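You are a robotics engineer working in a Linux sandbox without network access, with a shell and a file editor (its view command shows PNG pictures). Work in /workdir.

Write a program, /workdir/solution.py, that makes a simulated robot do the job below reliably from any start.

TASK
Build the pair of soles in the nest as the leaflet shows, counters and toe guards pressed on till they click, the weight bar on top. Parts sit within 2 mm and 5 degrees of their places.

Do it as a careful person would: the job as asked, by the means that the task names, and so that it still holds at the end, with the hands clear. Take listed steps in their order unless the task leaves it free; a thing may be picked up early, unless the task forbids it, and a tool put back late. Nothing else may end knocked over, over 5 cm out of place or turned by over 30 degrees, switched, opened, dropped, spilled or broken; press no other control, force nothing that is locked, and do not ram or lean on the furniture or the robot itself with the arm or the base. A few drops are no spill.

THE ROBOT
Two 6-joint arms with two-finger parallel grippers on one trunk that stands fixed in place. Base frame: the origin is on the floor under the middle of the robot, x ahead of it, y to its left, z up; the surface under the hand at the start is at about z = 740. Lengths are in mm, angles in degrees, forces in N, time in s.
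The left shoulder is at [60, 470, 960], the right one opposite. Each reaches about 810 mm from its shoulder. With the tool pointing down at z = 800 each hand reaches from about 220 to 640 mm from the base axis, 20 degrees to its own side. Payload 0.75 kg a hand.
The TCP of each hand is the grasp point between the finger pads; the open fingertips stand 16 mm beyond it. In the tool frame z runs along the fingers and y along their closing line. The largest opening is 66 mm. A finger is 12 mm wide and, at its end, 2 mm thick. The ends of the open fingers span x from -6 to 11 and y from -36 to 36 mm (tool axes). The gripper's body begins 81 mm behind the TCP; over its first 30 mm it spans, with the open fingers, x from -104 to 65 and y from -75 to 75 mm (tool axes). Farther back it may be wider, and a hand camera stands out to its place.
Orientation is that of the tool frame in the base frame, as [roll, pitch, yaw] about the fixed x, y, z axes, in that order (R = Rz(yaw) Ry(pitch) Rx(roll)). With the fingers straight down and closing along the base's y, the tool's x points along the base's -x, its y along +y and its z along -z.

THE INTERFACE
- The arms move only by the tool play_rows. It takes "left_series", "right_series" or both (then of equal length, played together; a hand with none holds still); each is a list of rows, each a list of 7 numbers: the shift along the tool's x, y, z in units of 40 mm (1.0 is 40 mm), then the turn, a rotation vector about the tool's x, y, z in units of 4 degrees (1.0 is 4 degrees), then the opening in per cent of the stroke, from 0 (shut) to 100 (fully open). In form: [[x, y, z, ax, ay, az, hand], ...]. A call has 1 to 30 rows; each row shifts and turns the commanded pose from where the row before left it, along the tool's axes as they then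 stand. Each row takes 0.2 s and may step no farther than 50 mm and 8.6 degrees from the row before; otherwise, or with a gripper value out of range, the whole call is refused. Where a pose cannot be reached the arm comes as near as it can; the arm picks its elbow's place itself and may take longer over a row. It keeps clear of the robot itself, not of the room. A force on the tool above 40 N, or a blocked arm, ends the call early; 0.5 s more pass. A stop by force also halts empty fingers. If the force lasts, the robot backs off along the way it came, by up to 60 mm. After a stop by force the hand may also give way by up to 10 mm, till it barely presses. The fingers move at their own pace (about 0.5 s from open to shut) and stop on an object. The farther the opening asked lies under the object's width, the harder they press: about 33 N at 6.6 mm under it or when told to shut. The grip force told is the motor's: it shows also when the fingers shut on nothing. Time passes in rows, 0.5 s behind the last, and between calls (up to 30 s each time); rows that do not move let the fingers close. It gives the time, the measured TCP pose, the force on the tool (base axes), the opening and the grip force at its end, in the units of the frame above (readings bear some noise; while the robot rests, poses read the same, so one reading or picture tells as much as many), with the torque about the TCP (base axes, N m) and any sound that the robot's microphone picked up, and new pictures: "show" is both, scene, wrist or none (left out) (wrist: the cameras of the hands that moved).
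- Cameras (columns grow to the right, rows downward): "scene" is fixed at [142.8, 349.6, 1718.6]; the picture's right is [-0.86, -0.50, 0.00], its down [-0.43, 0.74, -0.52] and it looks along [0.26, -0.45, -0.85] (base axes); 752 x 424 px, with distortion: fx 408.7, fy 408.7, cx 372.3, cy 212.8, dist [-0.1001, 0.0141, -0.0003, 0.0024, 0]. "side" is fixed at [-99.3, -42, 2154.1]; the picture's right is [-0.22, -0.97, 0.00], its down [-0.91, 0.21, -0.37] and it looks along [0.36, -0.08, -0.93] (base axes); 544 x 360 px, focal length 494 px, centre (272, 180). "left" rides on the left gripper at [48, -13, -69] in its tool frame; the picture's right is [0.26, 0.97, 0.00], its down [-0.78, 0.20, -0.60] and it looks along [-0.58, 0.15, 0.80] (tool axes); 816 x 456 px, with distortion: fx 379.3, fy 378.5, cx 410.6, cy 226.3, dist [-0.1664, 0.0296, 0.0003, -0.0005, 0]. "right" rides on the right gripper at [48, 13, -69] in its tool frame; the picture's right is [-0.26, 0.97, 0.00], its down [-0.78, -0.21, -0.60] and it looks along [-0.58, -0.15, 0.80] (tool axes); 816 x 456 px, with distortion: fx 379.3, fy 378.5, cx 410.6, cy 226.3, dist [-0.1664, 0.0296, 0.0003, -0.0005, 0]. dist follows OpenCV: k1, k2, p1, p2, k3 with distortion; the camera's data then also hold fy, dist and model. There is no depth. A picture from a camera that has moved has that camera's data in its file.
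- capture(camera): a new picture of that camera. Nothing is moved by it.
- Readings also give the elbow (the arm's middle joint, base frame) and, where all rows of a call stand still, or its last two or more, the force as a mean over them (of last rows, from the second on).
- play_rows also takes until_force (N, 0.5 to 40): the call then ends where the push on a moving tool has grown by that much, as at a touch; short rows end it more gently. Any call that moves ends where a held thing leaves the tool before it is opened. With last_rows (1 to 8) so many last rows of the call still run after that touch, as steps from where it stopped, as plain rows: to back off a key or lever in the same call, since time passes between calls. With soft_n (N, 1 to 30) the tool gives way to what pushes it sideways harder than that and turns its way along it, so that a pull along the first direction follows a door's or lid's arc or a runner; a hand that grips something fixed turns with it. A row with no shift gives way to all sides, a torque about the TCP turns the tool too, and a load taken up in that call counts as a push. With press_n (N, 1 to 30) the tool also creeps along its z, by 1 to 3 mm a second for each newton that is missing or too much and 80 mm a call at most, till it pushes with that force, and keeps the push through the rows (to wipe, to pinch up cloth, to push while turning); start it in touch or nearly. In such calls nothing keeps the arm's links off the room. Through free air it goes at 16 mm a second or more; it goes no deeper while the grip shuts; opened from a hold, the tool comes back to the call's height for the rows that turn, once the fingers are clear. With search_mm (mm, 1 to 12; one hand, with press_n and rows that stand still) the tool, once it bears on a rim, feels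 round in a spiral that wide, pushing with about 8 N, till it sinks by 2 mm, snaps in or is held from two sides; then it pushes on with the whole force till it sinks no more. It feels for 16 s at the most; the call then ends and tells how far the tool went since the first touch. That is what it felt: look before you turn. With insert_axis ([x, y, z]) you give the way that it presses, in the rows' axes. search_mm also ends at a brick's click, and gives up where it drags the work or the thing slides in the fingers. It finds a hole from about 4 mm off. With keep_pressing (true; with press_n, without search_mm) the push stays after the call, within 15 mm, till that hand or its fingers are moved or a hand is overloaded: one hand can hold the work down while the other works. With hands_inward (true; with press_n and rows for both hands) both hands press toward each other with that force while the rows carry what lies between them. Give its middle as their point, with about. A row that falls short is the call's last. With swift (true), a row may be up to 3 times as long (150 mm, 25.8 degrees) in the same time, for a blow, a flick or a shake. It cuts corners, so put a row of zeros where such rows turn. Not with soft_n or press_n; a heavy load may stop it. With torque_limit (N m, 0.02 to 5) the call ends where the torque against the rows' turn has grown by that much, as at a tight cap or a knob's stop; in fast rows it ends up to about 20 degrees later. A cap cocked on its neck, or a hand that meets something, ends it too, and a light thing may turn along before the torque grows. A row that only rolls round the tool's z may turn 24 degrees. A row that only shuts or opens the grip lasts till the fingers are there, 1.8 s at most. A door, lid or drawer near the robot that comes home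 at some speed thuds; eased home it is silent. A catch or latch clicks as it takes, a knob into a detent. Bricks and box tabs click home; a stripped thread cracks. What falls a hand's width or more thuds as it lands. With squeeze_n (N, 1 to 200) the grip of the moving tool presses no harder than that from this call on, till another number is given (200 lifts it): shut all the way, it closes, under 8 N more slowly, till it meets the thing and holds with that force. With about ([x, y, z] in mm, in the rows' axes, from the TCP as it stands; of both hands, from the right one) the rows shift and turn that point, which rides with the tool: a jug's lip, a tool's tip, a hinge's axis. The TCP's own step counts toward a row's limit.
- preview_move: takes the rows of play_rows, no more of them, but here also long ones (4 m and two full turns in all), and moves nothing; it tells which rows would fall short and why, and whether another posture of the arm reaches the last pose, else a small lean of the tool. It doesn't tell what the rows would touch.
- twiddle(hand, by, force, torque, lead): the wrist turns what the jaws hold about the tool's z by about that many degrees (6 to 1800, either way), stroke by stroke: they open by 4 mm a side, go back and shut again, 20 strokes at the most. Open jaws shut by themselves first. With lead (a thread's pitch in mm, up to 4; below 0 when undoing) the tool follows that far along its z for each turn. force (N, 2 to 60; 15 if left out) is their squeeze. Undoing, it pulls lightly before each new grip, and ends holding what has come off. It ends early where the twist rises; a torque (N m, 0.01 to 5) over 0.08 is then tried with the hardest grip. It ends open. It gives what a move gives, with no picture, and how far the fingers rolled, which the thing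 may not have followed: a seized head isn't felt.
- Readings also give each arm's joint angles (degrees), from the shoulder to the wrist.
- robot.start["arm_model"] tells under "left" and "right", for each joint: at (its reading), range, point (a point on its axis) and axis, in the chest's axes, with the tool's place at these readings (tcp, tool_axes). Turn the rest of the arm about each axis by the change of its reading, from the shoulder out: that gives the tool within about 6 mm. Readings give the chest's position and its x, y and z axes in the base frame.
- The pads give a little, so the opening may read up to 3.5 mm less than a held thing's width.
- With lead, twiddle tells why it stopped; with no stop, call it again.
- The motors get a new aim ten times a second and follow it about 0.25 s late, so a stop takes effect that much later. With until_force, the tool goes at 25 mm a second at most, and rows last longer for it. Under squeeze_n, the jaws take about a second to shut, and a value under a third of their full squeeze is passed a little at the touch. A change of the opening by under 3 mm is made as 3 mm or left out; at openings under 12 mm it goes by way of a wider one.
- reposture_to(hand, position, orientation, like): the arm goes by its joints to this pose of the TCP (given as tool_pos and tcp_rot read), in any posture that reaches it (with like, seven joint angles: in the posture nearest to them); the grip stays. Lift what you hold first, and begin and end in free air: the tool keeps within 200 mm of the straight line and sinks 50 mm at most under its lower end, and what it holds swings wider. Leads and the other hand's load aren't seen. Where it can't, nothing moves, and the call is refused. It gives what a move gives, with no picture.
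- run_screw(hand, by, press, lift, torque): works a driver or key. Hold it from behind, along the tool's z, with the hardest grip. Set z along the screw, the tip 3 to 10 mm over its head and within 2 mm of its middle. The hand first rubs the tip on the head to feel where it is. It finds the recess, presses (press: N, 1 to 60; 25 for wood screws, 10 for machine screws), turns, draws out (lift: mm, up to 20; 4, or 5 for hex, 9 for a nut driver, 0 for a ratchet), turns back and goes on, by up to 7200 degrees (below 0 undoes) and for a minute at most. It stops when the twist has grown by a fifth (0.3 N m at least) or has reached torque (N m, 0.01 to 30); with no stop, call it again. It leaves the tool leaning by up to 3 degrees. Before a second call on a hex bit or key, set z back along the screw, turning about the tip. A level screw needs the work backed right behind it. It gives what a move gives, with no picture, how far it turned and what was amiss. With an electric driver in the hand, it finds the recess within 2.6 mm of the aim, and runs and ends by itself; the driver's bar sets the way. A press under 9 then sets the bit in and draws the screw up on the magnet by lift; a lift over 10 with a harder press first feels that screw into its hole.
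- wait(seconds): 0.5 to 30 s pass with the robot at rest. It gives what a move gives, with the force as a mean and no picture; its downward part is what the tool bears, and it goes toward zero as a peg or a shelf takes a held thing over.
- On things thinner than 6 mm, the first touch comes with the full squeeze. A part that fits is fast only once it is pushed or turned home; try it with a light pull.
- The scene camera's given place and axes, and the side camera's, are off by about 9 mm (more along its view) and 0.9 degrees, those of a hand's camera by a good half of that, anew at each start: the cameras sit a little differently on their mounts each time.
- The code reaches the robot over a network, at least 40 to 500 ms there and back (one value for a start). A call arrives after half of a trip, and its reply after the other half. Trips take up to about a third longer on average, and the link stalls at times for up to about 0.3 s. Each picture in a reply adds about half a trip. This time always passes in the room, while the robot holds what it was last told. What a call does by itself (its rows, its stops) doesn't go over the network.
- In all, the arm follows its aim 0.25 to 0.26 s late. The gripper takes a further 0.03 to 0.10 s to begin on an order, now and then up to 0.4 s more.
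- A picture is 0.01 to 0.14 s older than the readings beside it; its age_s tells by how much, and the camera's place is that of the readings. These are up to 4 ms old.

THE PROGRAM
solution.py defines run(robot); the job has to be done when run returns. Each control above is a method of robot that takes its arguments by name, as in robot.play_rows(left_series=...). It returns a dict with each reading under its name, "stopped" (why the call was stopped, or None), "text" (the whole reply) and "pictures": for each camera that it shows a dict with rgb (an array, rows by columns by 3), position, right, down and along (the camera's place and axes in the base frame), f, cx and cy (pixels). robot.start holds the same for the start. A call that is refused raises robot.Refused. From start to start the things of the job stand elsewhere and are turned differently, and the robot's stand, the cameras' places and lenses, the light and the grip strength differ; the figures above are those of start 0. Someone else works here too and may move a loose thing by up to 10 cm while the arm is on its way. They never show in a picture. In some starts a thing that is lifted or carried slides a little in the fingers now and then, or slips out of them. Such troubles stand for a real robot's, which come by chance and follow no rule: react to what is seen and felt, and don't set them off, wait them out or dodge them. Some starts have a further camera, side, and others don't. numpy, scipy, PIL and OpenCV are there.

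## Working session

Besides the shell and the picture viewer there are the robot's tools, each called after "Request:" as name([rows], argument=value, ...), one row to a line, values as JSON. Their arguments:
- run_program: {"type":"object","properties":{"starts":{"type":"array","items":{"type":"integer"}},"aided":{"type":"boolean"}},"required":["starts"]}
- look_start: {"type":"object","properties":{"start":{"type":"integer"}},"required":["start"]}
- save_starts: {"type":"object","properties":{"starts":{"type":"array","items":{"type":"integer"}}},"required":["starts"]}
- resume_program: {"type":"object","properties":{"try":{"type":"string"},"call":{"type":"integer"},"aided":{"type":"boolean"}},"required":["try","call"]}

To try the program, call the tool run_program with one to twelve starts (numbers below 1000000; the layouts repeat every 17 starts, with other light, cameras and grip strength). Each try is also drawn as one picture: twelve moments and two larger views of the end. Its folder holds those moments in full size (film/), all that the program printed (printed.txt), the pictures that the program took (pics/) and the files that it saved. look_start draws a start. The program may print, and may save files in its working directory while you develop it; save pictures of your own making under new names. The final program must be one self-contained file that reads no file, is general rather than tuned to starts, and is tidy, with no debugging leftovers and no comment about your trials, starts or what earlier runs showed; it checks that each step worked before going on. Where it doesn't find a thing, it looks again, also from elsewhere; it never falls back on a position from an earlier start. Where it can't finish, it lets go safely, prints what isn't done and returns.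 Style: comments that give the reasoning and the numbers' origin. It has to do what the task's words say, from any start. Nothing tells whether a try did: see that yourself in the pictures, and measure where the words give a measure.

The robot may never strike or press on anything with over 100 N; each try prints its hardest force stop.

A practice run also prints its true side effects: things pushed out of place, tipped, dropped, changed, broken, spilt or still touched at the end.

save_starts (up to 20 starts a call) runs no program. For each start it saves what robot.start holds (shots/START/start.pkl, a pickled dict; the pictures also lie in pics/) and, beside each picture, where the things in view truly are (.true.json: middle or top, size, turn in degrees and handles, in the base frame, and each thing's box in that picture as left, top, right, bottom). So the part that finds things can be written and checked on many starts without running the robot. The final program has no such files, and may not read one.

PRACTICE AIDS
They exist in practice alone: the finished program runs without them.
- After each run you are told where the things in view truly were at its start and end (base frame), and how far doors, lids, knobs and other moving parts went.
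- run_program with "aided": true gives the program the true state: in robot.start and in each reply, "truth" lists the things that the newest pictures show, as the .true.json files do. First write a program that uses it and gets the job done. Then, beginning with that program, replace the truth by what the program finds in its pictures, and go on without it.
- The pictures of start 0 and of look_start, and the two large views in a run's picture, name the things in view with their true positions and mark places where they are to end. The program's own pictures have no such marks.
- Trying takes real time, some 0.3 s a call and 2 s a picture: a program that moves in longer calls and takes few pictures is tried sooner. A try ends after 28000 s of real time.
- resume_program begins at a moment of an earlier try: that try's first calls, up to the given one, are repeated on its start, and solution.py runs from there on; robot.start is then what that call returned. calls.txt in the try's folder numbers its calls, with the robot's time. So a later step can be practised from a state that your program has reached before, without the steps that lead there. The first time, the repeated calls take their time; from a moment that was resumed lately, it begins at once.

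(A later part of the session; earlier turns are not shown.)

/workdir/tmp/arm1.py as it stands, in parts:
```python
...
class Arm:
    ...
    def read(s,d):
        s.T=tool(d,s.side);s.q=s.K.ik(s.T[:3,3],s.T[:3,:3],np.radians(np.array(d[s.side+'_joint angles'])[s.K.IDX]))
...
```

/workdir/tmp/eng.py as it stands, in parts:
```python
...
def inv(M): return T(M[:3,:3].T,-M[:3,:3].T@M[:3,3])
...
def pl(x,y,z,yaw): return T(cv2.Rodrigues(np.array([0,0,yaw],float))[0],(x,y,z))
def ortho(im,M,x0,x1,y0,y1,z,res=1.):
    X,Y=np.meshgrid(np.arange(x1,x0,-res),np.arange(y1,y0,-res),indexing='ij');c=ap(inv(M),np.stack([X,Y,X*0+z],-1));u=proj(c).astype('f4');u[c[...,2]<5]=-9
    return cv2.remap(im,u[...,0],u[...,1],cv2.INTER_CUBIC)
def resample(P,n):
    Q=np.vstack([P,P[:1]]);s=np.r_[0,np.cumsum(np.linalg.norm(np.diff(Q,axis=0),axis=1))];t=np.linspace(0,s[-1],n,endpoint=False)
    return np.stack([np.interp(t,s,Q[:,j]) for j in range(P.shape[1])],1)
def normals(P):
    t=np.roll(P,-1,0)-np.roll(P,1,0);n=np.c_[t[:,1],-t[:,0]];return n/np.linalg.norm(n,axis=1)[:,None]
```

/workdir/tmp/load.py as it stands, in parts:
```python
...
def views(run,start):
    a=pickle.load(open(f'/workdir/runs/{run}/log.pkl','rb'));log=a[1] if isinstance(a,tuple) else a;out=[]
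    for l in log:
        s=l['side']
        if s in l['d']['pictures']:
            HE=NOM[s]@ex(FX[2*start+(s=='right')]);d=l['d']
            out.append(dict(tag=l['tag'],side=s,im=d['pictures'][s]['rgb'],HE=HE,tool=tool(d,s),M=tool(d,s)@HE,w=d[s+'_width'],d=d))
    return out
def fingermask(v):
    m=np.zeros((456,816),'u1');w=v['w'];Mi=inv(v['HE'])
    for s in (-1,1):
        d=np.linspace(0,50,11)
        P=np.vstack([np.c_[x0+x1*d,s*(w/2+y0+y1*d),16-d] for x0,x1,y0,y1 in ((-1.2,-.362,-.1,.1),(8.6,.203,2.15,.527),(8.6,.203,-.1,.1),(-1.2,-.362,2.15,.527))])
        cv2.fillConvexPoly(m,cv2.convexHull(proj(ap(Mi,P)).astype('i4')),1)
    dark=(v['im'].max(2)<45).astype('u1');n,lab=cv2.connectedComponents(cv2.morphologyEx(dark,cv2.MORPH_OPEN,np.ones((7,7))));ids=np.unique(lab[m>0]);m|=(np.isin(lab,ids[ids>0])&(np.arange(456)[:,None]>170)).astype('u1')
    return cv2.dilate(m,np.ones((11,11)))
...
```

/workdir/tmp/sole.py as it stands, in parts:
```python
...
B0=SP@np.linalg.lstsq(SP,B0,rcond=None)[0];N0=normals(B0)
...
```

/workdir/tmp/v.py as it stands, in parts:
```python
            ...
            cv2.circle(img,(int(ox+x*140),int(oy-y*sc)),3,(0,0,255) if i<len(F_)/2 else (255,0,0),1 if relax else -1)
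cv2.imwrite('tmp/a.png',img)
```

View /workdir/start0/pics/000_scene.png

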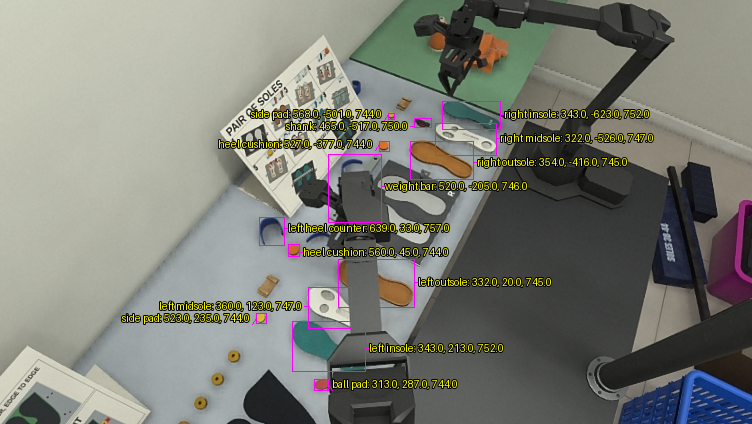

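```bash
cd /workdir; cat > tmp/l5.py <<'E'
exec(open('/workdir/tmp/load.py').read())
for st in (12,7,6):
    V=views(f'005_start{st}',st)
    print(st,[(i,v['side'][0],v['tag']) for i,v in enumerate(V)])
E
python tmp/l5.py; ls runs/005_start12/pics | head -80 | tr '\n' ' '; ls pics tmp; cat tmp/sole.py; cat tmp/err.py
```

```text
12 [(0, 'l', 'nest'), (1, 'l', 'nest'), (2, 'l', 'nest'), (3, 'l', 'nest'), (4, 'l', 'nest'), (5, 'l', 'nest'), (6, 'l', 'nest'), (7, 'l', 'nest'), (8, 'l', 'nest'), (9, 'l', 'nest'), (10, 'l', 'nest'), (11, 'l', 'blue'), (12, 'l', 'blue'), (13, 'l', 'blue'), (14, 'l', 'blue'), (15, 'l', 'blue'), (16, 'l', 'blue'), (17, 'l', 'blue'), (18, 'l', 'blue'), (19, 'l', 'blue'), (20, 'l', 'blue'), (21, 'l', 'blue'), (22, 'l', 'blue'), (23, 'l', 'blue'), (24, 'l', 'blue'), (25, 'l', 'blue'), (26, 'r', 'nest'), (27, 'r', 'nest'), (28, 'r', 'nest'), (29, 'r', 'nest'), (30, 'r', 'nest'), (31, 'r', 'nest'), (32, 'r', 'nest'), (33, 'r', 'nest'), (34, 'r', 'nest'), (35, 'r', 'blue'), (36, 'r', 'blue'), (37, 'r', 'blue'), (38, 'r', 'blue'), (39, 'r', 'blue')]
7 [(0, 'l', 'nest'), (1, 'l', 'nest'), (2, 'l', 'nest'), (3, 'l', 'nest'), (4, 'l', 'nest'), (5, 'l', 'nest'), (6, 'l', 'nest'), (7, 'l', 'nest'), (8, 'l', 'nest'), (9, 'l', 'blue'), (10, 'l', 'blue'), (11, 'l', 'blue'), (12, 'l', 'blue'), (13, 'l', 'blue'), (14, 'l', 'blue'), (15, 'l', 'blue'), (16, 'l', 'blue'), (17, 'l', 'blue'), (18, 'r', 'nest'), (19, 'r', 'nest'), (20, 'r', 'nest'), (21, 'r', 'nest'), (22, 'r', 'nest'), (23, 'r', 'nest'), (24, 'r', 'nest'), (25, 'r', 'nest'), (26, 'r', 'nest'), (27, 'r', 'nest'), (28, 'r', 'nest'), (29, 'r', 'blue'), (30, 'r', 'blue'), (31, 'r', 'blue'), (32, 'r', 'blue'), (33, 'r', 'blue'), (34, 'r', 'blue'), (35, 'r', 'blue'), (36, 'r', 'blue'), (37, 'r', 'blue'),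 (38, 'r', 'blue')]
6 [(0, 'l', 'nest'), (1, 'l', 'nest'), (2, 'l', 'nest'), (3, 'l', 'nest'), (4, 'l', 'nest'), (5, 'l', 'nest'), (6, 'l', 'nest'), (7, 'l', 'nest'), (8, 'l', 'nest'), (9, 'l', 'nest'), (10, 'l', 'nest'), (11, 'l', 'blue'), (12, 'l', 'blue'), (13, 'l', 'blue'), (14, 'l', 'blue'), (15, 'l', 'blue'), (16, 'r', 'nest'), (17, 'r', 'nest'), (18, 'r', 'nest'), (19, 'r', 'nest'), (20, 'r', 'nest'), (21, 'r', 'nest'), (22, 'r', 'nest'), (23, 'r', 'nest'), (24, 'r', 'nest'), (25, 'r', 'nest'), (26, 'r', 'nest'), (27, 'r', 'blue'), (28, 'r', 'blue'), (29, 'r', 'blue'), (30, 'r', 'blue'), (31, 'r', 'blue'), (32, 'r', 'blue'), (33, 'r', 'blue'), (34, 'r', 'blue'), (35, 'r', 'blue')]
000_left.json 000_left.png 000_right.json 000_right.png 000_scene.json 000_scene.png 000_side.json 000_side.png 002_left.json 002_left.png 004_left.json 004_left.png 005_left.json 005_left.png 007_left.json 007_left.png 008_left.json 008_left.png 010_left.json 010_left.png 011_left.json 011_left.png 013_left.json 013_left.png 014_left.json 014_left.png 016_left.json 016_left.png 017_left.json 017_left.png 020_left.json 020_left.png 022_left.json 022_left.png 023_left.json 023_left.png 024_left.json 024_left.png 026_left.json 026_left.png 029_left.json 029_left.png 030_left.json 030_left.png 032_left.json 032_left.png 033_left.json 033_left.png 034_left.json 034_left.png 037_left.json 037_left.png 039_left.json 039_left.png 040_left.json 040_left.png 041_left.json 041_left.png 043_left.json 043_left.png 047_right.json 047_right.png 049_right.json 049_right.png 050_right.json 050_right.png 052_right.json 052_right.png 053_right.json 053_right.png 054_right.json 054_right.png 056_right.json 056_right.png 057_right.json 057_right.png 058_right.json 058_right.png 061_right.json 061_right.png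 pics:

tmp:
a.png
arm1.py
b.png
col.py
dyn.py
eng.py
err.py
fing.pkl
fing.py
fing2.pkl
fing2.py
l5.py
load.py
m.py
out0.npy
sole.pkl
sole.py
tr.py
v.py
exec(open('/workdir/tmp/load.py').read())
np.set_printoptions(precision=2)
V=[v for v in views('002_start0',0)+views('004_start0',0) if v['tag'] in('nest','soles','rout','rmid','rins','bar','shank') or (v['tag']=='fing' and v['side']=='right' and v['w']>60)]
for v in V: v['f']=cv2.GaussianBlur(v['im'].astype('f4'),(0,0),.7);v['mask']=fingermask(v)
P=np.load('tmp/out0.npy');P=(P-[321,-524.5])@pl(0,0,0,np.radians(3))[:2,:2]
if np.sum(P[:,0]*np.roll(P[:,1],-1)-P[:,1]*np.roll(P[:,0],-1))<0: P=P[::-1]
N=160;B0=resample(gaussian_filter1d(P,3,axis=0,mode='wrap'),N);B0=np.roll(B0,-B0[:,0].argmin(),0)
NC=40;dd=(np.arange(N)[:,None]*NC/N-np.arange(NC)[None]+NC/2)%NC-NC/2;dd=abs(dd)
SP=np.where(dd<1,2/3-dd**2+dd**3/2,np.where(dd<2,(2-dd)**3/6,0))
B0=SP@np.linalg.lstsq(SP,B0,rcond=None)[0];N0=normals(B0)
def base(o):
    P=B0+N0*(SP@o)[:,None];return P,normals(P)
a=np.linspace(0,2*np.pi,28,endpoint=False)
def ell(c): 
    P=np.c_[c[2]*np.cos(a),c[3]*np.sin(a)]@pl(0,0,0,-c[4])[:2,:2]+c[:2];return P,-normals(P)
def rect(c):
    t=np.linspace(-.85,.85,10);u=np.linspace(-.5,.5,4);o=np.ones
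    P=np.vstack([np.c_[t,-o(10)],np.c_[o(4),u],np.c_[t,o(10)],np.c_[-o(4),u]]);n=np.repeat([[0,1],[-1,0],[0,-1],[1,0.]],[10,4,10,4],0);R=pl(0,0,0,-c[4])[:2,:2]
    return (P*c[2:4])@R+c[:2],n@R
par=dict(o=np.zeros(NC),nest=np.array([372,-205,0.]),ng=np.array([6,50,0,752,749.]),og=np.array([5,1,750,740,744.]),ig=np.array([0,754,750.]),mg=np.array([754.]),
  h=np.array([-68.2,-2.9,15.5,15.5,0]),s=np.array([-13.4,-6.8,26.5,7.5,0]),b=np.array([50.8,13.9,18.5,11,.08]),p=np.array([41.6,-18.2,11,11,0]),pg=np.array([115,129.]))
TR=dict(rout=(354,-416,-3),rmid=(322,-526,3),rins=(343,-623,0),lout=(332,20,4),lmid=(360,123,2))
for k,t in TR.items(): TR[k]=par[k]=np.array([t[0],t[1],np.radians(t[2])])
def world(P,n,pose,mir=1):
    R=pl(0,0,0,pose[2])[:2,:2].T;return (P*[1,mir])@R+pose[:2],(n*[1,mir])@R
def off(o,d): P,n=base(o);return P+n*d,n
def pocket(o,g,pose,mir):
    P,n=off(o,g[0]);P,n=world(P,-n,[0,-g[1],g[2]]);return (*world(P,n,pose,mir),g[3],g[4])
CUR=[(('o','ng','nest'),lambda o,g,p,m=m:pocket(o,g,p,m),'dark') for m in (1,-1)]
CUR+=[(('pg','ng','nest'),lambda q,g,p:(*world(*(lambda P,n:(P,-n))(*rect(np.r_[0,0,q,0])),p),g[3],g[3]),'dark')]
for k,m in (('rout',1),('lout',-1)):
    CUR+=[(('o','og',k),lambda o,g,p,m=m:(*world(*off(o,g[0]),p,m),g[2],g[3]),'out')]
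    CUR+=[(('o','og',k),lambda o,g,p,m=m:(*world(off(o,g[1])[0],-base(o)[1],p,m),g[2],g[2]),'bright')]
for k,m in (('rmid',1),('lmid',-1)):
    CUR+=[(('o','mg',k),lambda o,g,p,m=m:(*world(*base(o),p,m),g[0],g[0]),'bright')]
    CUR+=[((q,'mg',k),lambda c,g,p,m=m,q=q:(*world(*(rect if q=='s' else ell)(c),p,m),g[0],g[0]),'bright') for q in 'hsbp']
CUR+=[(('o','ig','rins'),lambda o,g,p:(*world(*off(o,g[0]),p),g[1],g[2]),'ins')]
for i,v in enumerate(V): par[i]=np.zeros(6)
def pts(fn,args,low):
    P,n,zt,zb=fn(*args);return np.c_[P,np.where(low,zb,zt)]
for it,L in enumerate((25,25,20,15,10,8,6,4,3,3)):
    G=[];info=[]
    for i,v in enumerate(V):
        M=v['M']@ex(par[i]);Mi=inv(M);v['draw']=[]
        for j,(ks,fn,kind) in enumerate(CUR):
            if L>8 and (ks[0] in 'hsbp' or j in(4,6)): continue
            P,n,zt,zb=fn(*[par[k] for k in ks]);low=((M[:2,3]-P)*n).sum(1)>0;P3=np.c_[P,np.where(low,zb,zt)]
            uv,nn,ok=imgeo(Mi,P3,np.c_[-n[:,1],n[:,0],0*n[:,0]],np.c_[n,0*n[:,0]]);dist=np.linalg.norm(P3-M[:3,3],axis=1)
            ok&=(dist<420)&((M[2,3]-750)/dist>.5);ok[ok]=v['mask'][uv[ok,1].astype(int),uv[ok,0].astype(int)]==0
            if ok.sum()<5: continue
            o,s=edges(v['f'],uv,nn,L,kind);ok&=s>5;u=(uv+nn*o[:,None])[ok];v['draw'].append((uv[ok],u))
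            G.append(((i,)+ks,lambda x,*a,u=u,nn=nn[ok],ok=ok,low=low,fn=fn,M0=v['M']:((proj(ap(inv(M0@ex(x)),pts(fn,a,low)[ok]))-u)*nn).sum(1),True));info.append(j)
    n0=len(G)
    G+=[((i,),lambda x:x/[8,8,8,.03,.03,.03],False) for i in range(len(V))]+[((k,),lambda p,t=t:(p-t)/[.3,.3,.005]*2,False) for k,t in TR.items()]
    G+=[(('o',),lambda o:np.r_[o*.02,(base(o)[0].max(0)+base(o)[0].min(0))*30],False),(('mg',),lambda g:(g-754)*30,False),(('h',),lambda c:np.r_[c[4]*100],False),(('p',),lambda c:np.r_[c[4]*100],False)]
    fixed=['o','ng','og','ig','mg','h','s','b','p','pg'] if L>10 else ['h','s','b','p'] if L>8 else []
    r,sd=lm(par,G,3,c=L/4,fixed=fixed);print(L,np.median(abs(r)),len(r))
for k in par:
    if isinstance(k,str) and k!='o': print(k,par[k]*(1 if k not in TR and k!='nest' else [1,1,57.3]),sd[k]*.5)
P=base(par['o'])[0];print(P.min(0),P.max(0))
for j in range(len(CUR)):
    r=[g[1](*[par[k] for k in g[0]]) for g,jj in zip(G,info) if jj==j]
    if r: r=np.concatenate(r);print(j,CUR[j][0][0],CUR[j][2],len(r),'%.2f %.2f'%(np.median(r),np.median(abs(r))),end='; ')
print()
for i,v in enumerate(V):
    v['true']=v['M']@ex(par[i]);Tt=v['true']@inv(v['HE']);print(v['tag'],Tt[:3,3]-v['tool'][:3,3],lg(Tt@inv(v['tool']))[3:]*57.3,sd[i][[0,2,3]]*[.5,.5,28],v['d']['right_joint angles'])
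pickle.dump((par,P,[{k:v[k] for k in ('tag','true','HE','tool','d','w','im','draw','side')} for v in V]),open('tmp/sole.pkl','wb'))
exec(open('/workdir/tmp/load.py').read())
sys=__import__('sys');sys.path.insert(0,'tmp');from tr import truth
np.set_printoptions(precision=1)
par,B,_=pickle.load(open('tmp/sole.pkl','rb'));NB=normals(B)
for i in range(17):
  s0=pickle.load(open(f'shots/{i}/start.pkl','rb'));line='%2d'%i
  for s in ('left','right'):
    HE=NOM[s]@ex(FX[2*i+(s=='right')]);v=dict(im=s0['pictures'][s]['rgb'],HE=HE,w=66);mask=fingermask(v);f=cv2.GaussianBlur(v['im'].astype('f4'),(0,0),.7);M0=tool(s0,s)@HE
    C=[]
    for t in truth(i):
        k=t['name'].split()
        if k[-1] in('outsole','midsole','insole'):
            d,zt,zb,kind={'outsole':(4.6,749.8,740.4,'out'),'midsole':(0,754,754,'bright'),'insole':(-.77,754,750,'ins')}[k[-1]];m=[1,1 if k[0]=='right' else -1];R=pl(0,0,0,np.radians(t['yaw']+90))[:2,:2].T
            C.append((((B+NB*d)*m)@R+t['centre'][:2],(NB*m)@R,zt,zb,kind))
        if t['name'] in('heel cushion','side pad'):
            a=np.linspace(0,6.28,20);n=np.c_[np.cos(a),np.sin(a)];C.append((n*t['size'][0]/2+t['centre'][:2],n,748,740,k[0]))
    p={0:np.zeros(6)}
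    for L in (25,20,12,8,4,3):
        G=[((0,),lambda x:x/[8,8,8,.03,.03,.03],False)];M=M0@ex(p[0])
        for P,n,zt,zb,kind in C:
            P3=np.c_[P,np.where(((M[:2,3]-P)*n).sum(1)>0,zb,zt)];uv,nn,ok=imgeo(inv(M),P3,np.c_[-n[:,1],n[:,0],0*n[:,0]],np.c_[n,0*n[:,0]]);ok[ok]=mask[uv[ok,1].astype(int),uv[ok,0].astype(int)]==0
            o,st=edges(f,uv,nn,L,kind);ok&=st>5
            if ok.sum(): G.append(((0,),lambda x,P=P3[ok],u=(uv+nn*o[:,None])[ok],nn=nn[ok]:((proj(ap(inv(M0@ex(x)),P))-u)*nn).sum(1),True))
        if len(G)>1: r,sd=lm(p,G,3,L/3)
    Tt=M0@ex(p[0])@inv(HE);line+=' | %s %s %s n%d r%.1f'%(s[0],Tt[:3,3]-tool(s0,s)[:3,3],lg(Tt@inv(tool(s0,s)))[3:]*57.3,len(r),np.median(abs(r)))
  print(line)
```

```bash
cd /workdir; cat > tmp/l5.py <<'E'
exec(open('/workdir/tmp/load.py').read())
def mont(ims,cols,fn,sc=1):
    ims=[cv2.resize(i,None,fx=sc,fy=sc,interpolation=cv2.INTER_AREA if sc<1 else cv2.INTER_CUBIC) for i in ims]
    while len(ims)%cols: ims.append(ims[0]*0)
    cv2.imwrite(fn,np.vstack([np.hstack(ims[i:i+cols]) for i in range(0,len(ims),cols)])[...,::-1])
V=views('005_start12',12)
ims=[]
for i in list(range(11,26))+list(range(35,40)):
    im=V[i]['im'][0:300,220:600].copy();cv2.putText(im,str(i),(5,20),0,.7,(255,255,0),2);ims.append(im)
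mont(ims,5,'tmp/a.png',1)
E
python tmp/l5.py
```

```text
(no output)
```

View /workdir/tmp/a.png

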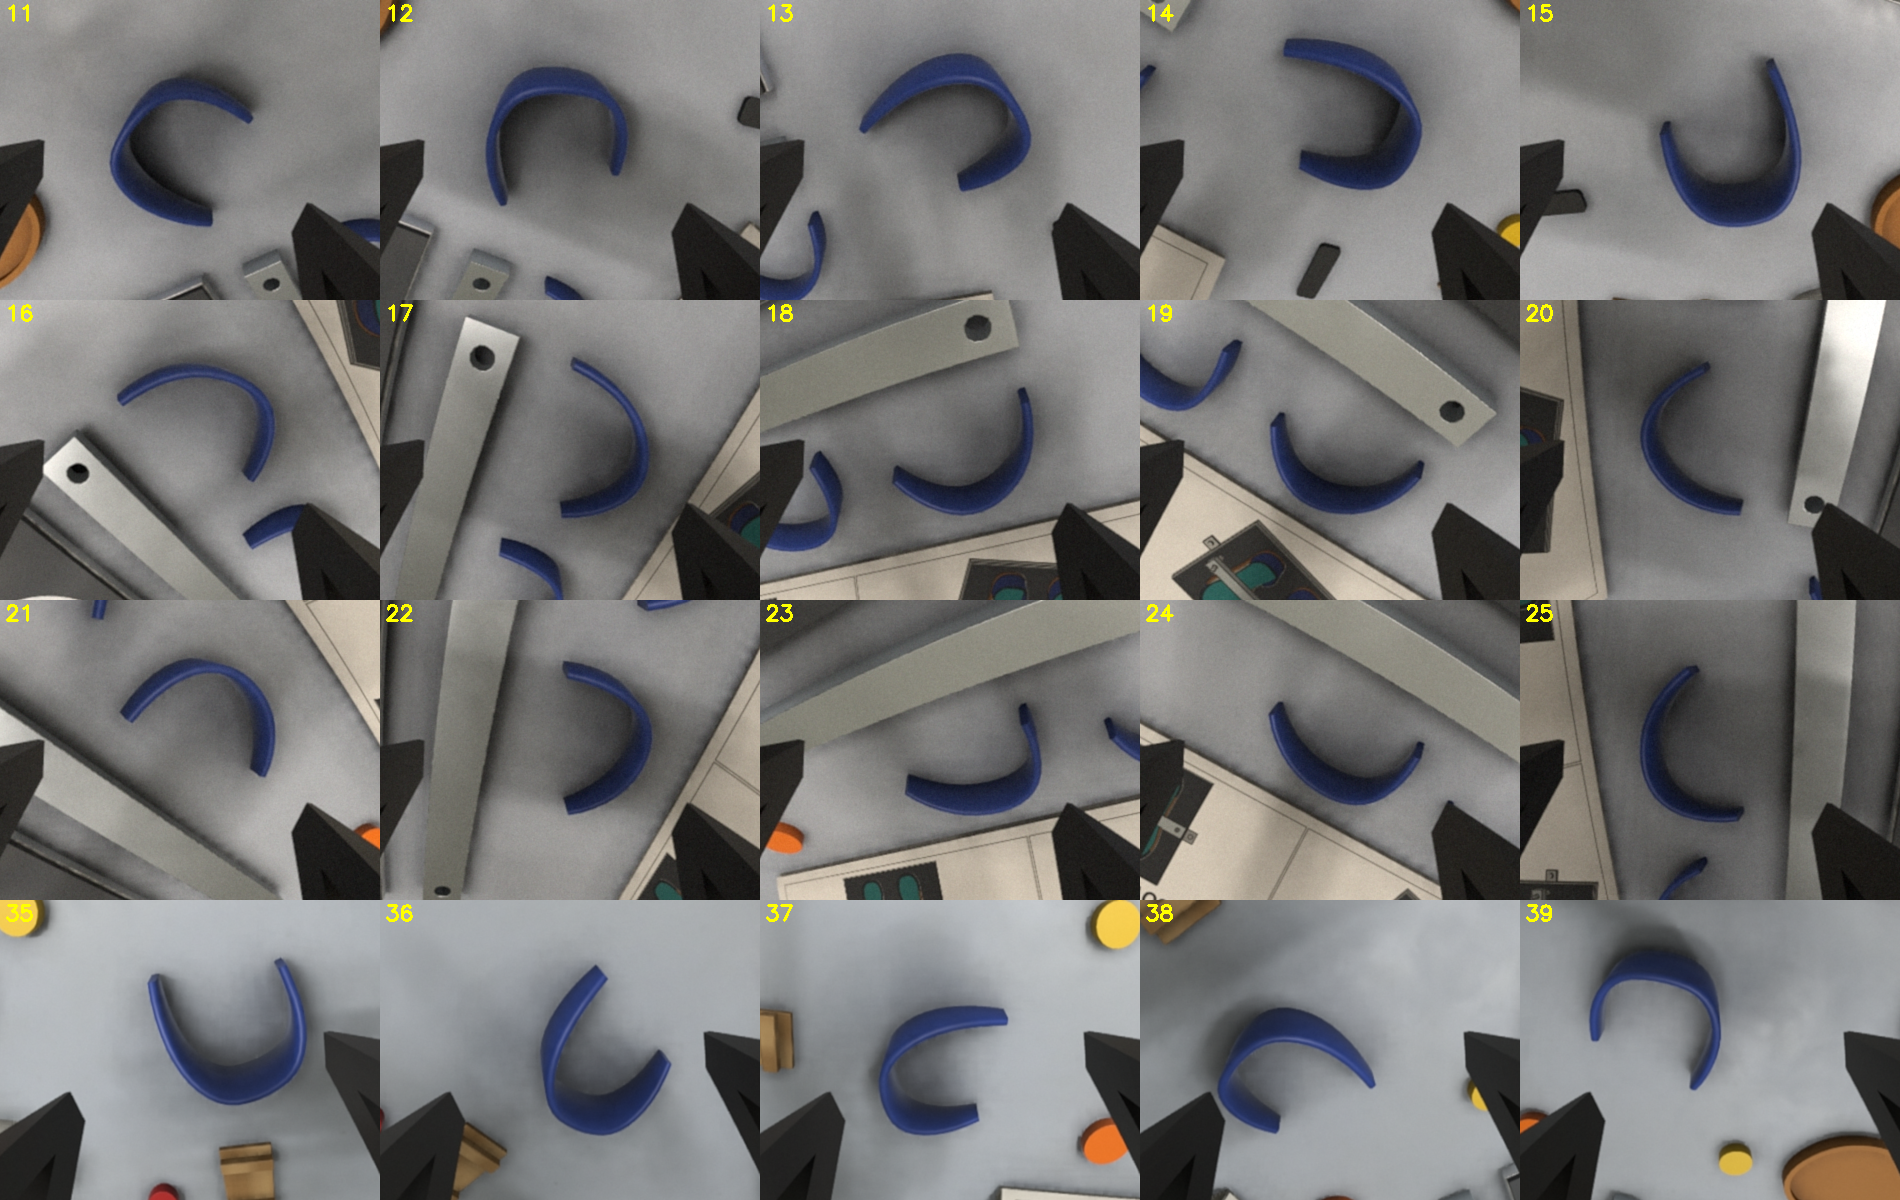

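```bash
cd /workdir; cat > tmp/o.py <<'E'
exec(open('/workdir/tmp/load.py').read())
par,B,_=pickle.load(open('tmp/sole.pkl','rb'))
print({k:np.round(par[k],2).tolist() for k in ('ng','og','ig','mg','h','s','b','p','pg')})
# compact outline: periodic B-spline control points
from scipy.interpolate import CubicSpline
D=resample(B,1600)
from scipy.spatial import cKDTree
for n in (24,28,32,40):
    Q=resample(B,n);cs=CubicSpline(np.arange(n+1),np.vstack([Q,Q[:1]]),bc_type='periodic');S=cs(np.linspace(0,n,8000))
    d=cKDTree(S).query(B)[0];print(n,d.max().round(2),d.mean().round(3))
print(np.round(resample(B,32),1).tolist())
for x in range(-90,91,10):
    up=B[normals(B)[:,1]>0];lo=B[normals(B)[:,1]<0]
    a=np.interp(x,*up[up[:,0].argsort()].T);b=np.interp(x,*lo[lo[:,0].argsort()].T);print(x,round(a,1),round(b,1),round(a-b,1),end=' | ')
s0=pickle.load(open('shots/0/start.pkl','rb'));print();print(s0['arm_model']['left']);print(s0['arm_model']['right'])
E
python tmp/o.py; cat tmp/fing2.py; cat shots/12/pics/000_left.true.json | head -c 900
```

```text
{'ng': [5.76, 49.54, 0.01, 751.58, 748.47], 'og': [4.6, 0.72, 749.81, 740.46, 744.0], 'ig': [-0.77, 754.25, 750.0], 'mg': [754.0], 'h': [-68.52, -0.22, 15.65, 15.66, 0.0], 's': [-13.49, -4.53, 26.76, 7.79, -0.0], 'b': [50.65, 15.16, 18.63, 11.19, -0.0], 'p': [41.47, -16.84, 11.15, 11.17, -0.0], 'pg': [115.35, 129.47]}
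24 3.11 0.307
28 1.19 0.158
32 1.76 0.168
40 0.94 0.093
[[-95.8, -2.7], [-91.0, -16.6], [-77.7, -23.6], [-62.7, -25.3], [-47.6, -25.5], [-32.4, -25.2], [-17.4, -25.9], [-2.3, -27.2], [12.6, -29.5], [26.7, -28.0], [31.0, -13.9], [42.3, -5.6], [50.2, -16.0], [55.9, -29.3], [69.6, -31.1], [82.7, -23.5], [91.9, -11.7], [95.9, 2.8], [91.2, 16.8], [79.3, 26.0], [65.0, 31.0], [50.1, 33.0], [35.0, 31.6], [20.6, 27.1], [6.7, 21.0], [-7.8, 17.0], [-22.9, 16.4], [-37.9, 18.7], [-52.5, 22.6], [-67.5, 24.1], [-82.4, 21.7], [-93.6, 12.1]]
-90 16.9 -17.5 34.4 | -80 22.5 -22.9 45.4 | -70 24.0 -24.9 49.0 | -60 23.8 -25.4 49.2 | -50 22.0 -25.5 47.4 | -40 19.3 -25.3 44.6 | -30 17.2 -25.3 42.5 | -20 16.3 -25.3 41.7 | -10 16.8 -26.1 42.9 | 0 18.7 -27.5 46.1 | 10 22.5 -28.7 51.2 | 20 26.8 -30.8 57.6 | 30 30.3 -19.7 50.0 | 40 32.5 -5.7 38.2 | 50 33.1 -15.3 48.4 | 60 32.0 -31.7 63.7 | 70 29.7 -30.9 60.6 | 80 25.6 -25.6 51.2 | 90 18.3 -15.1 33.4 | 
{'at': [55.91, 35.83, 0.0, 53.68, -0.05, 91.36, 55.85], 'range': [[-175.0, 175.0], [-104.0, 70.0], [0.0, 0.0], [2.0, 178.0], [-175.0, 175.0], [-105.0, 126.0], [-175.0, 175.0]], 'point': [[60.0, 470.0, -48.0], [60.0, 470.0, 0.0], [60.0, 470.0, 0.0], [185.5, 284.6, 208.4], [297.6, 119.0, 210.1], [353.6, 36.2, 211.0], [352.8, 37.5, 106.2]], 'axis': [[0.0, 0.0, -1.0], [0.8282, 0.5605, 0.0], [0.0, 0.0, 0.0], [0.8282, 0.5605, 0.0], [-0.5605, 0.8281, -0.0086], [0.8282, 0.5605, 0.0008], [0.0078, -0.013, 0.9999]], 'slides': [False, False, False, False, False, False, False], 'tcp': [352.1, 38.7, 11.2], 'tool_axes': [[-1.0, 0.0002, 0.007], [0.0003, 0.9999, 0.0129], [-0.007, 0.013, -0.9999]]}
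{'at': [14.18, -10.91, 0.0, 102.88, -0.11, 88.52, 14.05], 'range': [[-175.0, 175.0], [-104.0, 70.0], [0.0, 0.0], [2.0, 178.0], [-175.0, 175.0], [-105.0, 126.0], [-175.0, 175.0]], 'point': [[60.0, -470.0, -48.1], [60.0, -470.0, 0.0], [60.0, -470.0, 0.0], [61.7, -469.6, 305.8], [255.5, -420.6, 298.9], [352.4, -396.2, 295.5], [351.5, -396.6, 190.7]], 'axis': [[0.0, 0.0, 1.0], [-0.2449, 0.9695, 0.0], [0.0, 0.0, 0.0], [-0.2449, 0.9695, 0.0], [0.969, 0.2448, -0.0345], [-0.245, 0.9695, -0.0018], [-0.008, -0.0039, -1.0]], 'slides': [False, False, False, False, False, False, False], 'tcp': [350.8, -396.9, 95.8], 'tool_axes': [[-1.0, -0.0014, 0.0072], [-0.0014, 1.0, -0.0039], [-0.0072, -0.0039, -1.0]]}
exec(open('/workdir/tmp/fing.py').read().split('def coarse')[0].replace('print(side,NOM[side][:3].ravel())','0').replace('>30','>15'))
def model(m,w):
    a0,a1,b0,b1,c0,c1,zs,y0,y1,qa,qb,qc=m;P=[];D=[];O=[]
    for s in (-1,1):
        d=np.linspace(1.5,48,24);P.append(np.c_[a0+a1*d+qa*(d/40)**2,s*(w/2+y0+y1*d),16+zs*a0-d]);D.append(np.tile([a1,0,-1],(24,1)));O.append(np.tile([-1,0,0],(24,1)))
        x=np.linspace(a0+1.3,b0-1.3,10);P.append(np.c_[x,s*(w/2+y0)+0*x,16+zs*x]);D.append(np.tile([1,0,0],(10,1)));O.append(np.tile([0,0,1],(10,1)))
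        d=np.linspace(1.5,36,22);P.append(np.c_[b0+b1*d+qb*(d/40)**2,s*(w/2+y0+c0+c1*d+qc*(d/40)**2),16+zs*b0-d]);D.append(np.tile([b1,s*c1,-1],(22,1)));O.append(np.tile([1,s,0],(22,1)))
    return np.vstack(P),np.vstack(D),np.vstack(O)
par={k:X[k].copy() for k in range(34)};par['m']=np.array([-4.5,-.18,6.2,.29,2,.3,0,0,0,0,0,0])
for L in (10,10,8,6,4,4,3,3):
    G=[]
    for k,im,w in V:
        N0=NOM[cams[k][1]];M=N0@ex(par[k]);P,D,O=model(par['m'],w);uv,n=geo(M,P,D,O);t,p=prof(im,uv,n,L+2,.5)
        g=np.gradient(p,axis=1)*2;o,b=peak(t,g);ok=(b>6)&(uv[:,0]>8)&(uv[:,0]<808)&(uv[:,1]<448)&(abs(o)<L)
        ok&=~((np.sign(P[:,1])*M[1,3]>w/2-3)&(O[:,0]<1))
        u=(uv+n*o[:,None])[ok]
        G.append(((k,'m'),lambda x,m,u=u,n=n[ok],ok=ok,N0=N0,w=w:((proj(ap(inv(N0@ex(x)),model(m,w)[0][ok]))-u)*n).sum(1),True))
    G+=[((k,),lambda x:.3*x/[4,4,8,.009,.009,.009],False) for k in range(34)]+[(('m',),lambda m:m[6:]*[30,.5,10,.3,.3,.3],False)]
    r,sd=lm(par,G,3,c=L/6);print(L,par['m'],np.median(abs(r)))
print(sd['m']*.3,sd[4]*.3*[1,1,1,57,57,57])
X=np.array([par[k] for k in range(34)]);m=par['m']
print('mean',X.mean(0)*[1,1,1,57,57,57],'std',X.std(0)*[1,1,1,57,57,57]);print(X[:2]*[1,1,1,57,57,57])
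np.set_printoptions(precision=1);print(np.array([np.median(abs(g[1](par[g[0][0]],m))) for g in G[:len(V)]]))
pickle.dump((m,X,NOM),open('tmp/fing2.pkl','wb'))
{"time_s": 0.0, "things": [{"name": "left outsole", "centre": [335.0, 266.0, 745.0], "size": [78.0, 201.0, 10.0], "yaw": -87.0, "tilt": 0, "foot_top_z": [740.0, 750.0], "box": [350, -47, 447, 62]}, {"name": "left midsole", "centre": [359.0, 368.0, 747.0], "size": [68.0, 191.0, 14.0], "yaw": -92.0, "tilt": 0, "foot_top_z": [740.0, 754.0], "box": [440, -47, 570, 108]}, {"name": "heel cushion", "centre": [681.0, 433.0, 744.0], "size": [30.0, 30.0, 8.0], "yaw": 143.0, "tilt": 0, "foot_top_z": [740.0, 748.0], "box": [432, 246, 453, 264]}, {"name": "ball pad", "centre": [568.0, 473.0, 744.0], "size": [21.0, 36.0, 8.0], "yaw": 94.0, "tilt": 0, "foot_top_z": [740.0, 748.0], "box": [492, 192, 512, 216]}, {"name": "side pad", "centre": [507.0, 378.0, 744.0], "size": [21.0, 21.0, 8.0], "yaw": -159.0, "tilt": 0, "foot_top_z": [740.0, 748.0], "box": [444, 136, 463, 155]}, {"name": "shank", "centre": 
```

```bash
cd /workdir; cat > tmp/o.py <<'E'
exec(open('/workdir/tmp/load.py').read())
par,B,V=pickle.load(open('tmp/sole.pkl','rb'))
print([v['tag'] for v in V])
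ims=[]
for v in V:
    if v['tag'] in('rmid',):
        M=inv(pl(*par['rmid'][:2],0,par['rmid'][2]))@v['true']
        im=ortho(v['im'],M,-105,105,-45,45,754,.25)
        for p in B: cv2.circle(im,(int((45-p[1])*4),int((105-p[0])*4)),1,(255,0,0))
        ims.append(im)
for v in V:
    if v['tag'] in('rout',):
        M=inv(pl(*par['rout'][:2],0,par['rout'][2]))@v['true']
        im=ortho(v['im'],M,-105,105,-45,45,750,.25);ims.append(im)
cv2.imwrite('tmp/a.png',np.hstack(ims[:5])[...,::-1])
E
python tmp/o.py
```

```text
['nest', 'nest', 'soles', 'fing', 'nest', 'nest', 'nest', 'nest', 'nest', 'nest', 'bar', 'bar', 'bar', 'rout', 'rout', 'rout', 'rout', 'rmid', 'rmid', 'rmid', 'rmid', 'rmid', 'rins', 'rins', 'rins', 'shank']
```

View /workdir/tmp/a.png

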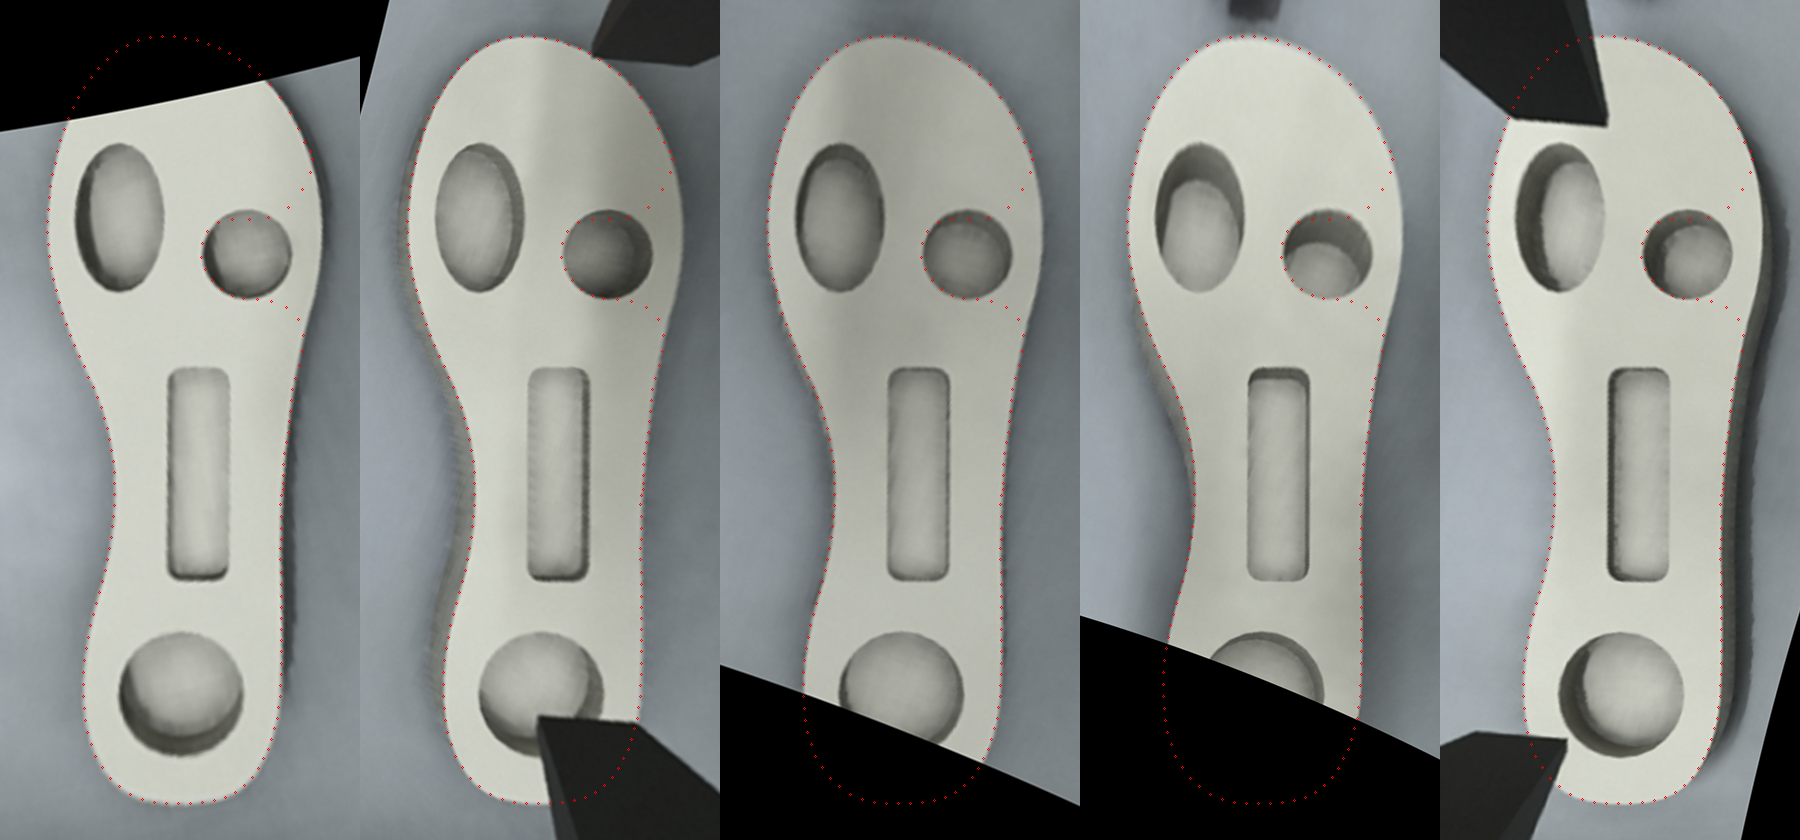

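```bash
cd /workdir; cp tmp/sole.pkl tmp/sole_old.pkl; python - <<'E'
s=open('tmp/sole.py').read()
s=s.replace("N=160;B0=","""P=pickle.load(open('tmp/sole_old.pkl','rb'))[1];i=np.where((P[:,0]>22)&(P[:,0]<64)&(P[:,1]<0))[0]
P=resample(np.vstack([P[:i[0]],[[30,-33.2],[40,-34.8],[50,-35],[58,-34]],P[i[-1]+1:]]),500)+[0,.95]
N=160;B0=""")
s=s.replace("h=np.array([-68.2,-2.9,15.5,15.5,0]),s=np.array([-13.4,-6.8,26.5,7.5,0]),b=np.array([50.8,13.9,18.5,11,.08]),p=np.array([41.6,-18.2,11,11,0])","h=np.array([-68.5,.7,15.6,15.6,0]),s=np.array([-13.4,-3.6,26.7,7.7,0]),b=np.array([50.6,16.1,18.6,11.1,0]),p=np.array([41.5,-15.9,11.1,11.1,0])")
open('tmp/sole.py','w').write(s)
E
time python tmp/sole.py | cut -c1-400 | head -32
```

```text
25 0.4569642239627367 8493
25 0.45934774404862466 8485
20 0.452542822755712 8474
15 0.4444468130130715 8478
10 0.15177044362348566 8496
8 0.1344715191858164 11606
6 0.11791126904551565 11597
4 0.1119316144081971 11620
3 0.10694490678081978 11622
3 0.10637059859488651 11619
nest [ 370.38 -205.03   -0.03] [0.06 0.06 0.  ]
ng [  5.69  50.41   0.   751.6  748.48] [0.02 0.03 0.   0.07 0.07]
og [  4.55   0.68 749.85 740.54 744.  ] [  0.02   0.01   0.04   0.05 500.  ]
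ig [ -0.74 754.21 750.  ] [0.03 0.06 0.05]
mg [754.] [0.02]
h [-68.33   0.69  15.61  15.63   0.  ] [0.04 0.08 0.03 0.03 0.  ]
s [-13.42  -3.48  26.7    7.77  -0.  ] [0.04 0.05 0.03 0.02 0.  ]
b [50.51 16.3  18.58 11.17 -0.  ] [0.04 0.03 0.04 0.03 0.  ]
p [ 41.44 -15.64  11.13  11.15  -0.  ] [0.04 0.03 0.03 0.03 0.  ]
pg [114.97 129.  ] [0.06 0.06]
rout [ 353.86 -416.06   -3.07] [0.05 0.05 0.  ]
rmid [ 322.04 -526.02    2.7 ] [0.05 0.05 0.  ]
rins [ 343.13 -622.97    0.09] [0.06 0.06 0.  ]
lout [331.96  20.15   3.93] [0.07 0.06 0.  ]
lmid [360.01 122.89   1.93] [0.07 0.07 0.  ]
[-95.59 -34.22] [95.6  34.22]
0 o dark 1692 -0.02 0.09; 1 o dark 1434 0.03 0.10; 2 pg dark 187 0.07 0.32; 3 o out 1663 -0.01 0.12; 4 o bright 1589 -0.01 0.10; 5 o out 479 -0.00 0.09; 6 o bright 359 -0.00 0.11; 7 o bright 1661 -0.01 0.08; 8 h bright 289 -0.01 0.09; 9 s bright 326 -0.02 0.09; 10 b bright 247 0.01 0.09; 11 p bright 280 -0.00 0.07; 12 o bright 72 -0.07 0.10; 14 s bright 15 0.01 0.29; 17 o ins 1326 0.01 0.21; 
nest [ 0.42  0.38 -0.62] [ 0.34 -0.25 -0.77] [0.13 0.08 0.04] [46.5, 7.6, 0.0, 104.2, 6.8, 76.2, 44.4]
nest [-0.5   0.26  0.49] [ 0.34 -0.12 -0.83] [0.11 0.08 0.03] [48.0, 12.9, 0.0, 114.9, -0.2, 51.7, 48.3]
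soles [ 0.32  1.24 -0.64] [ 0.22 -0.41 -0.76] [0.14 0.07 0.03] [-2.0, -9.0, 0.0, 134.5, 0.0, 65.2, -1.9]
fing [-0.09  0.69 -0.07] [ 0.32 -0.3  -0.81] [0.15 0.19 0.09] [10.6, 11.7, 0.0, 106.0, 0.1, 62.3, 10.5]
nest [-0.08  0.68 -0.47] [ 0.31 -0.19 -0.67] [0.17 0.11 0.05] [42.9, 16.0, 0.0, 82.8, 9.4, 92.3, 42.5]
real	0m17.873s
user	0m18.803s
sys	0m0.259s
```

```bash
cd /workdir; cat > tmp/o.py <<'E'
exec(open('/workdir/tmp/load.py').read())
par,B,V=pickle.load(open('tmp/sole.pkl','rb'))
from scipy.interpolate import CubicSpline
from scipy.spatial import cKDTree
cs=CubicSpline(np.arange(161),np.vstack([B,B[:1]]),bc_type='periodic');D=cs(np.linspace(0,160,4000,endpoint=False))
for n in (24,28,32):
    Q=np.round(resample(D,n),2);cs=CubicSpline(np.arange(n+1),np.vstack([Q,Q[:1]]),bc_type='periodic');S=cs(np.linspace(0,n,16000))
    d=cKDTree(S).query(B)[0];print(n,d.max().round(2),d.mean().round(3))
print(np.round(resample(D,28),2).tolist())
V=[v for v in views('004_start0',0)+views('002_start0',0)]
print([(i,v['tag'],v['side'][0],v['w']) for i,v in enumerate(V)])
ims=[]
for v in V:
    if v['tag']=='fing' and v['side']=='right':
        im=(np.sqrt(v['im']/255)*255).astype('u1');m=fingermask(dict(v,im=v['im']*0+255));im[cv2.Canny(m*255,10,20)>0]=(255,0,0);ims.append(im)
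ims=ims[:6]
while len(ims)%2: ims.append(ims[0]*0)
cv2.imwrite('tmp/a.png',np.vstack([np.hstack(ims[i:i+2]) for i in range(0,len(ims),2)])[...,::-1])
E
python tmp/o.py
```

```text
24 0.46 0.067
28 0.27 0.046
32 0.15 0.03
[[-95.59, 1.12], [-91.89, -14.19], [-78.4, -22.42], [-62.46, -24.37], [-46.37, -24.42], [-30.28, -24.17], [-14.2, -24.8], [1.81, -26.45], [17.68, -29.09], [33.31, -32.91], [49.32, -34.18], [65.13, -31.47], [79.56, -24.48], [90.41, -12.78], [95.51, 2.35], [91.39, 17.51], [78.78, 27.28], [63.58, 32.45], [47.61, 34.22], [31.73, 31.88], [16.58, 26.51], [1.77, 20.23], [-14.03, 17.43], [-30.08, 18.17], [-45.75, 21.83], [-61.53, 24.83], [-77.54, 23.93], [-91.35, 16.24]]
[(0, 'fing', 'l', 66.0), (1, 'fing', 'l', 49.9), (2, 'fing', 'l', 32.9), (3, 'fing', 'l', 20.1), (4, 'fing', 'l', 9.9), (5, 'fing', 'l', 0.0), (6, 'lcounter', 'l', 66.0), (7, 'lcounter', 'l', 66.0), (8, 'lcounter', 'l', 66.0), (9, 'ltoe', 'l', 66.0), (10, 'ltoe', 'l', 66.0), (11, 'ltoe', 'l', 66.0), (12, 'ltoe', 'l', 66.0), (13, 'lout', 'l', 66.0), (14, 'lmid', 'l', 66.0), (15, 'lins', 'l', 66.0), (16, 'lins', 'l', 66.0), (17, 'lball', 'l', 66.0), (18, 'fing', 'r', 66.0), (19, 'fing', 'r', 49.9), (20, 'fing', 'r', 32.9), (21, 'fing', 'r', 20.1), (22, 'fing', 'r', 9.9), (23, 'fing', 'r', 0.0), (24, 'nest', 'r', 66.0), (25, 'nest', 'r', 66.0), (26, 'nest', 'r', 66.0), (27, 'nest', 'r', 66.0), (28, 'nest', 'r', 66.0), (29, 'nest', 'r', 66.0), (30, 'bar', 'r', 66.0), (31, 'bar', 'r', 66.0), (32, 'bar', 'r', 66.0), (33, 'rtoe', 'r', 66.0), (34, 'rtoe', 'r', 66.0), (35, 'rtoe', 'r', 66.0), (36, 'rout', 'r', 66.0), (37, 'rout', 'r', 66.0), (38, 'rout', 'r', 66.0), (39, 'rout', 'r', 66.0), (40, 'rmid', 'r', 66.0), (41, 'rmid', 'r', 66.0), (42, 'rmid', 'r', 66.0), (43, 'rmid', 'r', 66.0), (44, 'rmid', 'r',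 66.0), (45, 'rins', 'r', 66.0), (46, 'rins', 'r', 66.0), (47, 'rins', 'r', 66.0), (48, 'shank', 'r', 66.0), (49, 'rcounter', 'r', 66.0), (50, 'rcounter', 'r', 66.0), (51, 'rcounter', 'r', 66.0), (52, 'leaf1', 'r', 66.0), (53, 'leaf2', 'r', 66.0), (54, 'leaf3', 'r', 66.0), (55, 'leaf4', 'r', 66.0), (56, 'leaf5', 'r', 66.0), (57, 'leaf6', 'r', 66.0), (58, 'nest', 'r', 66.0), (59, 'nest', 'r', 66.0), (60, 'soles', 'r', 66.0)]
```

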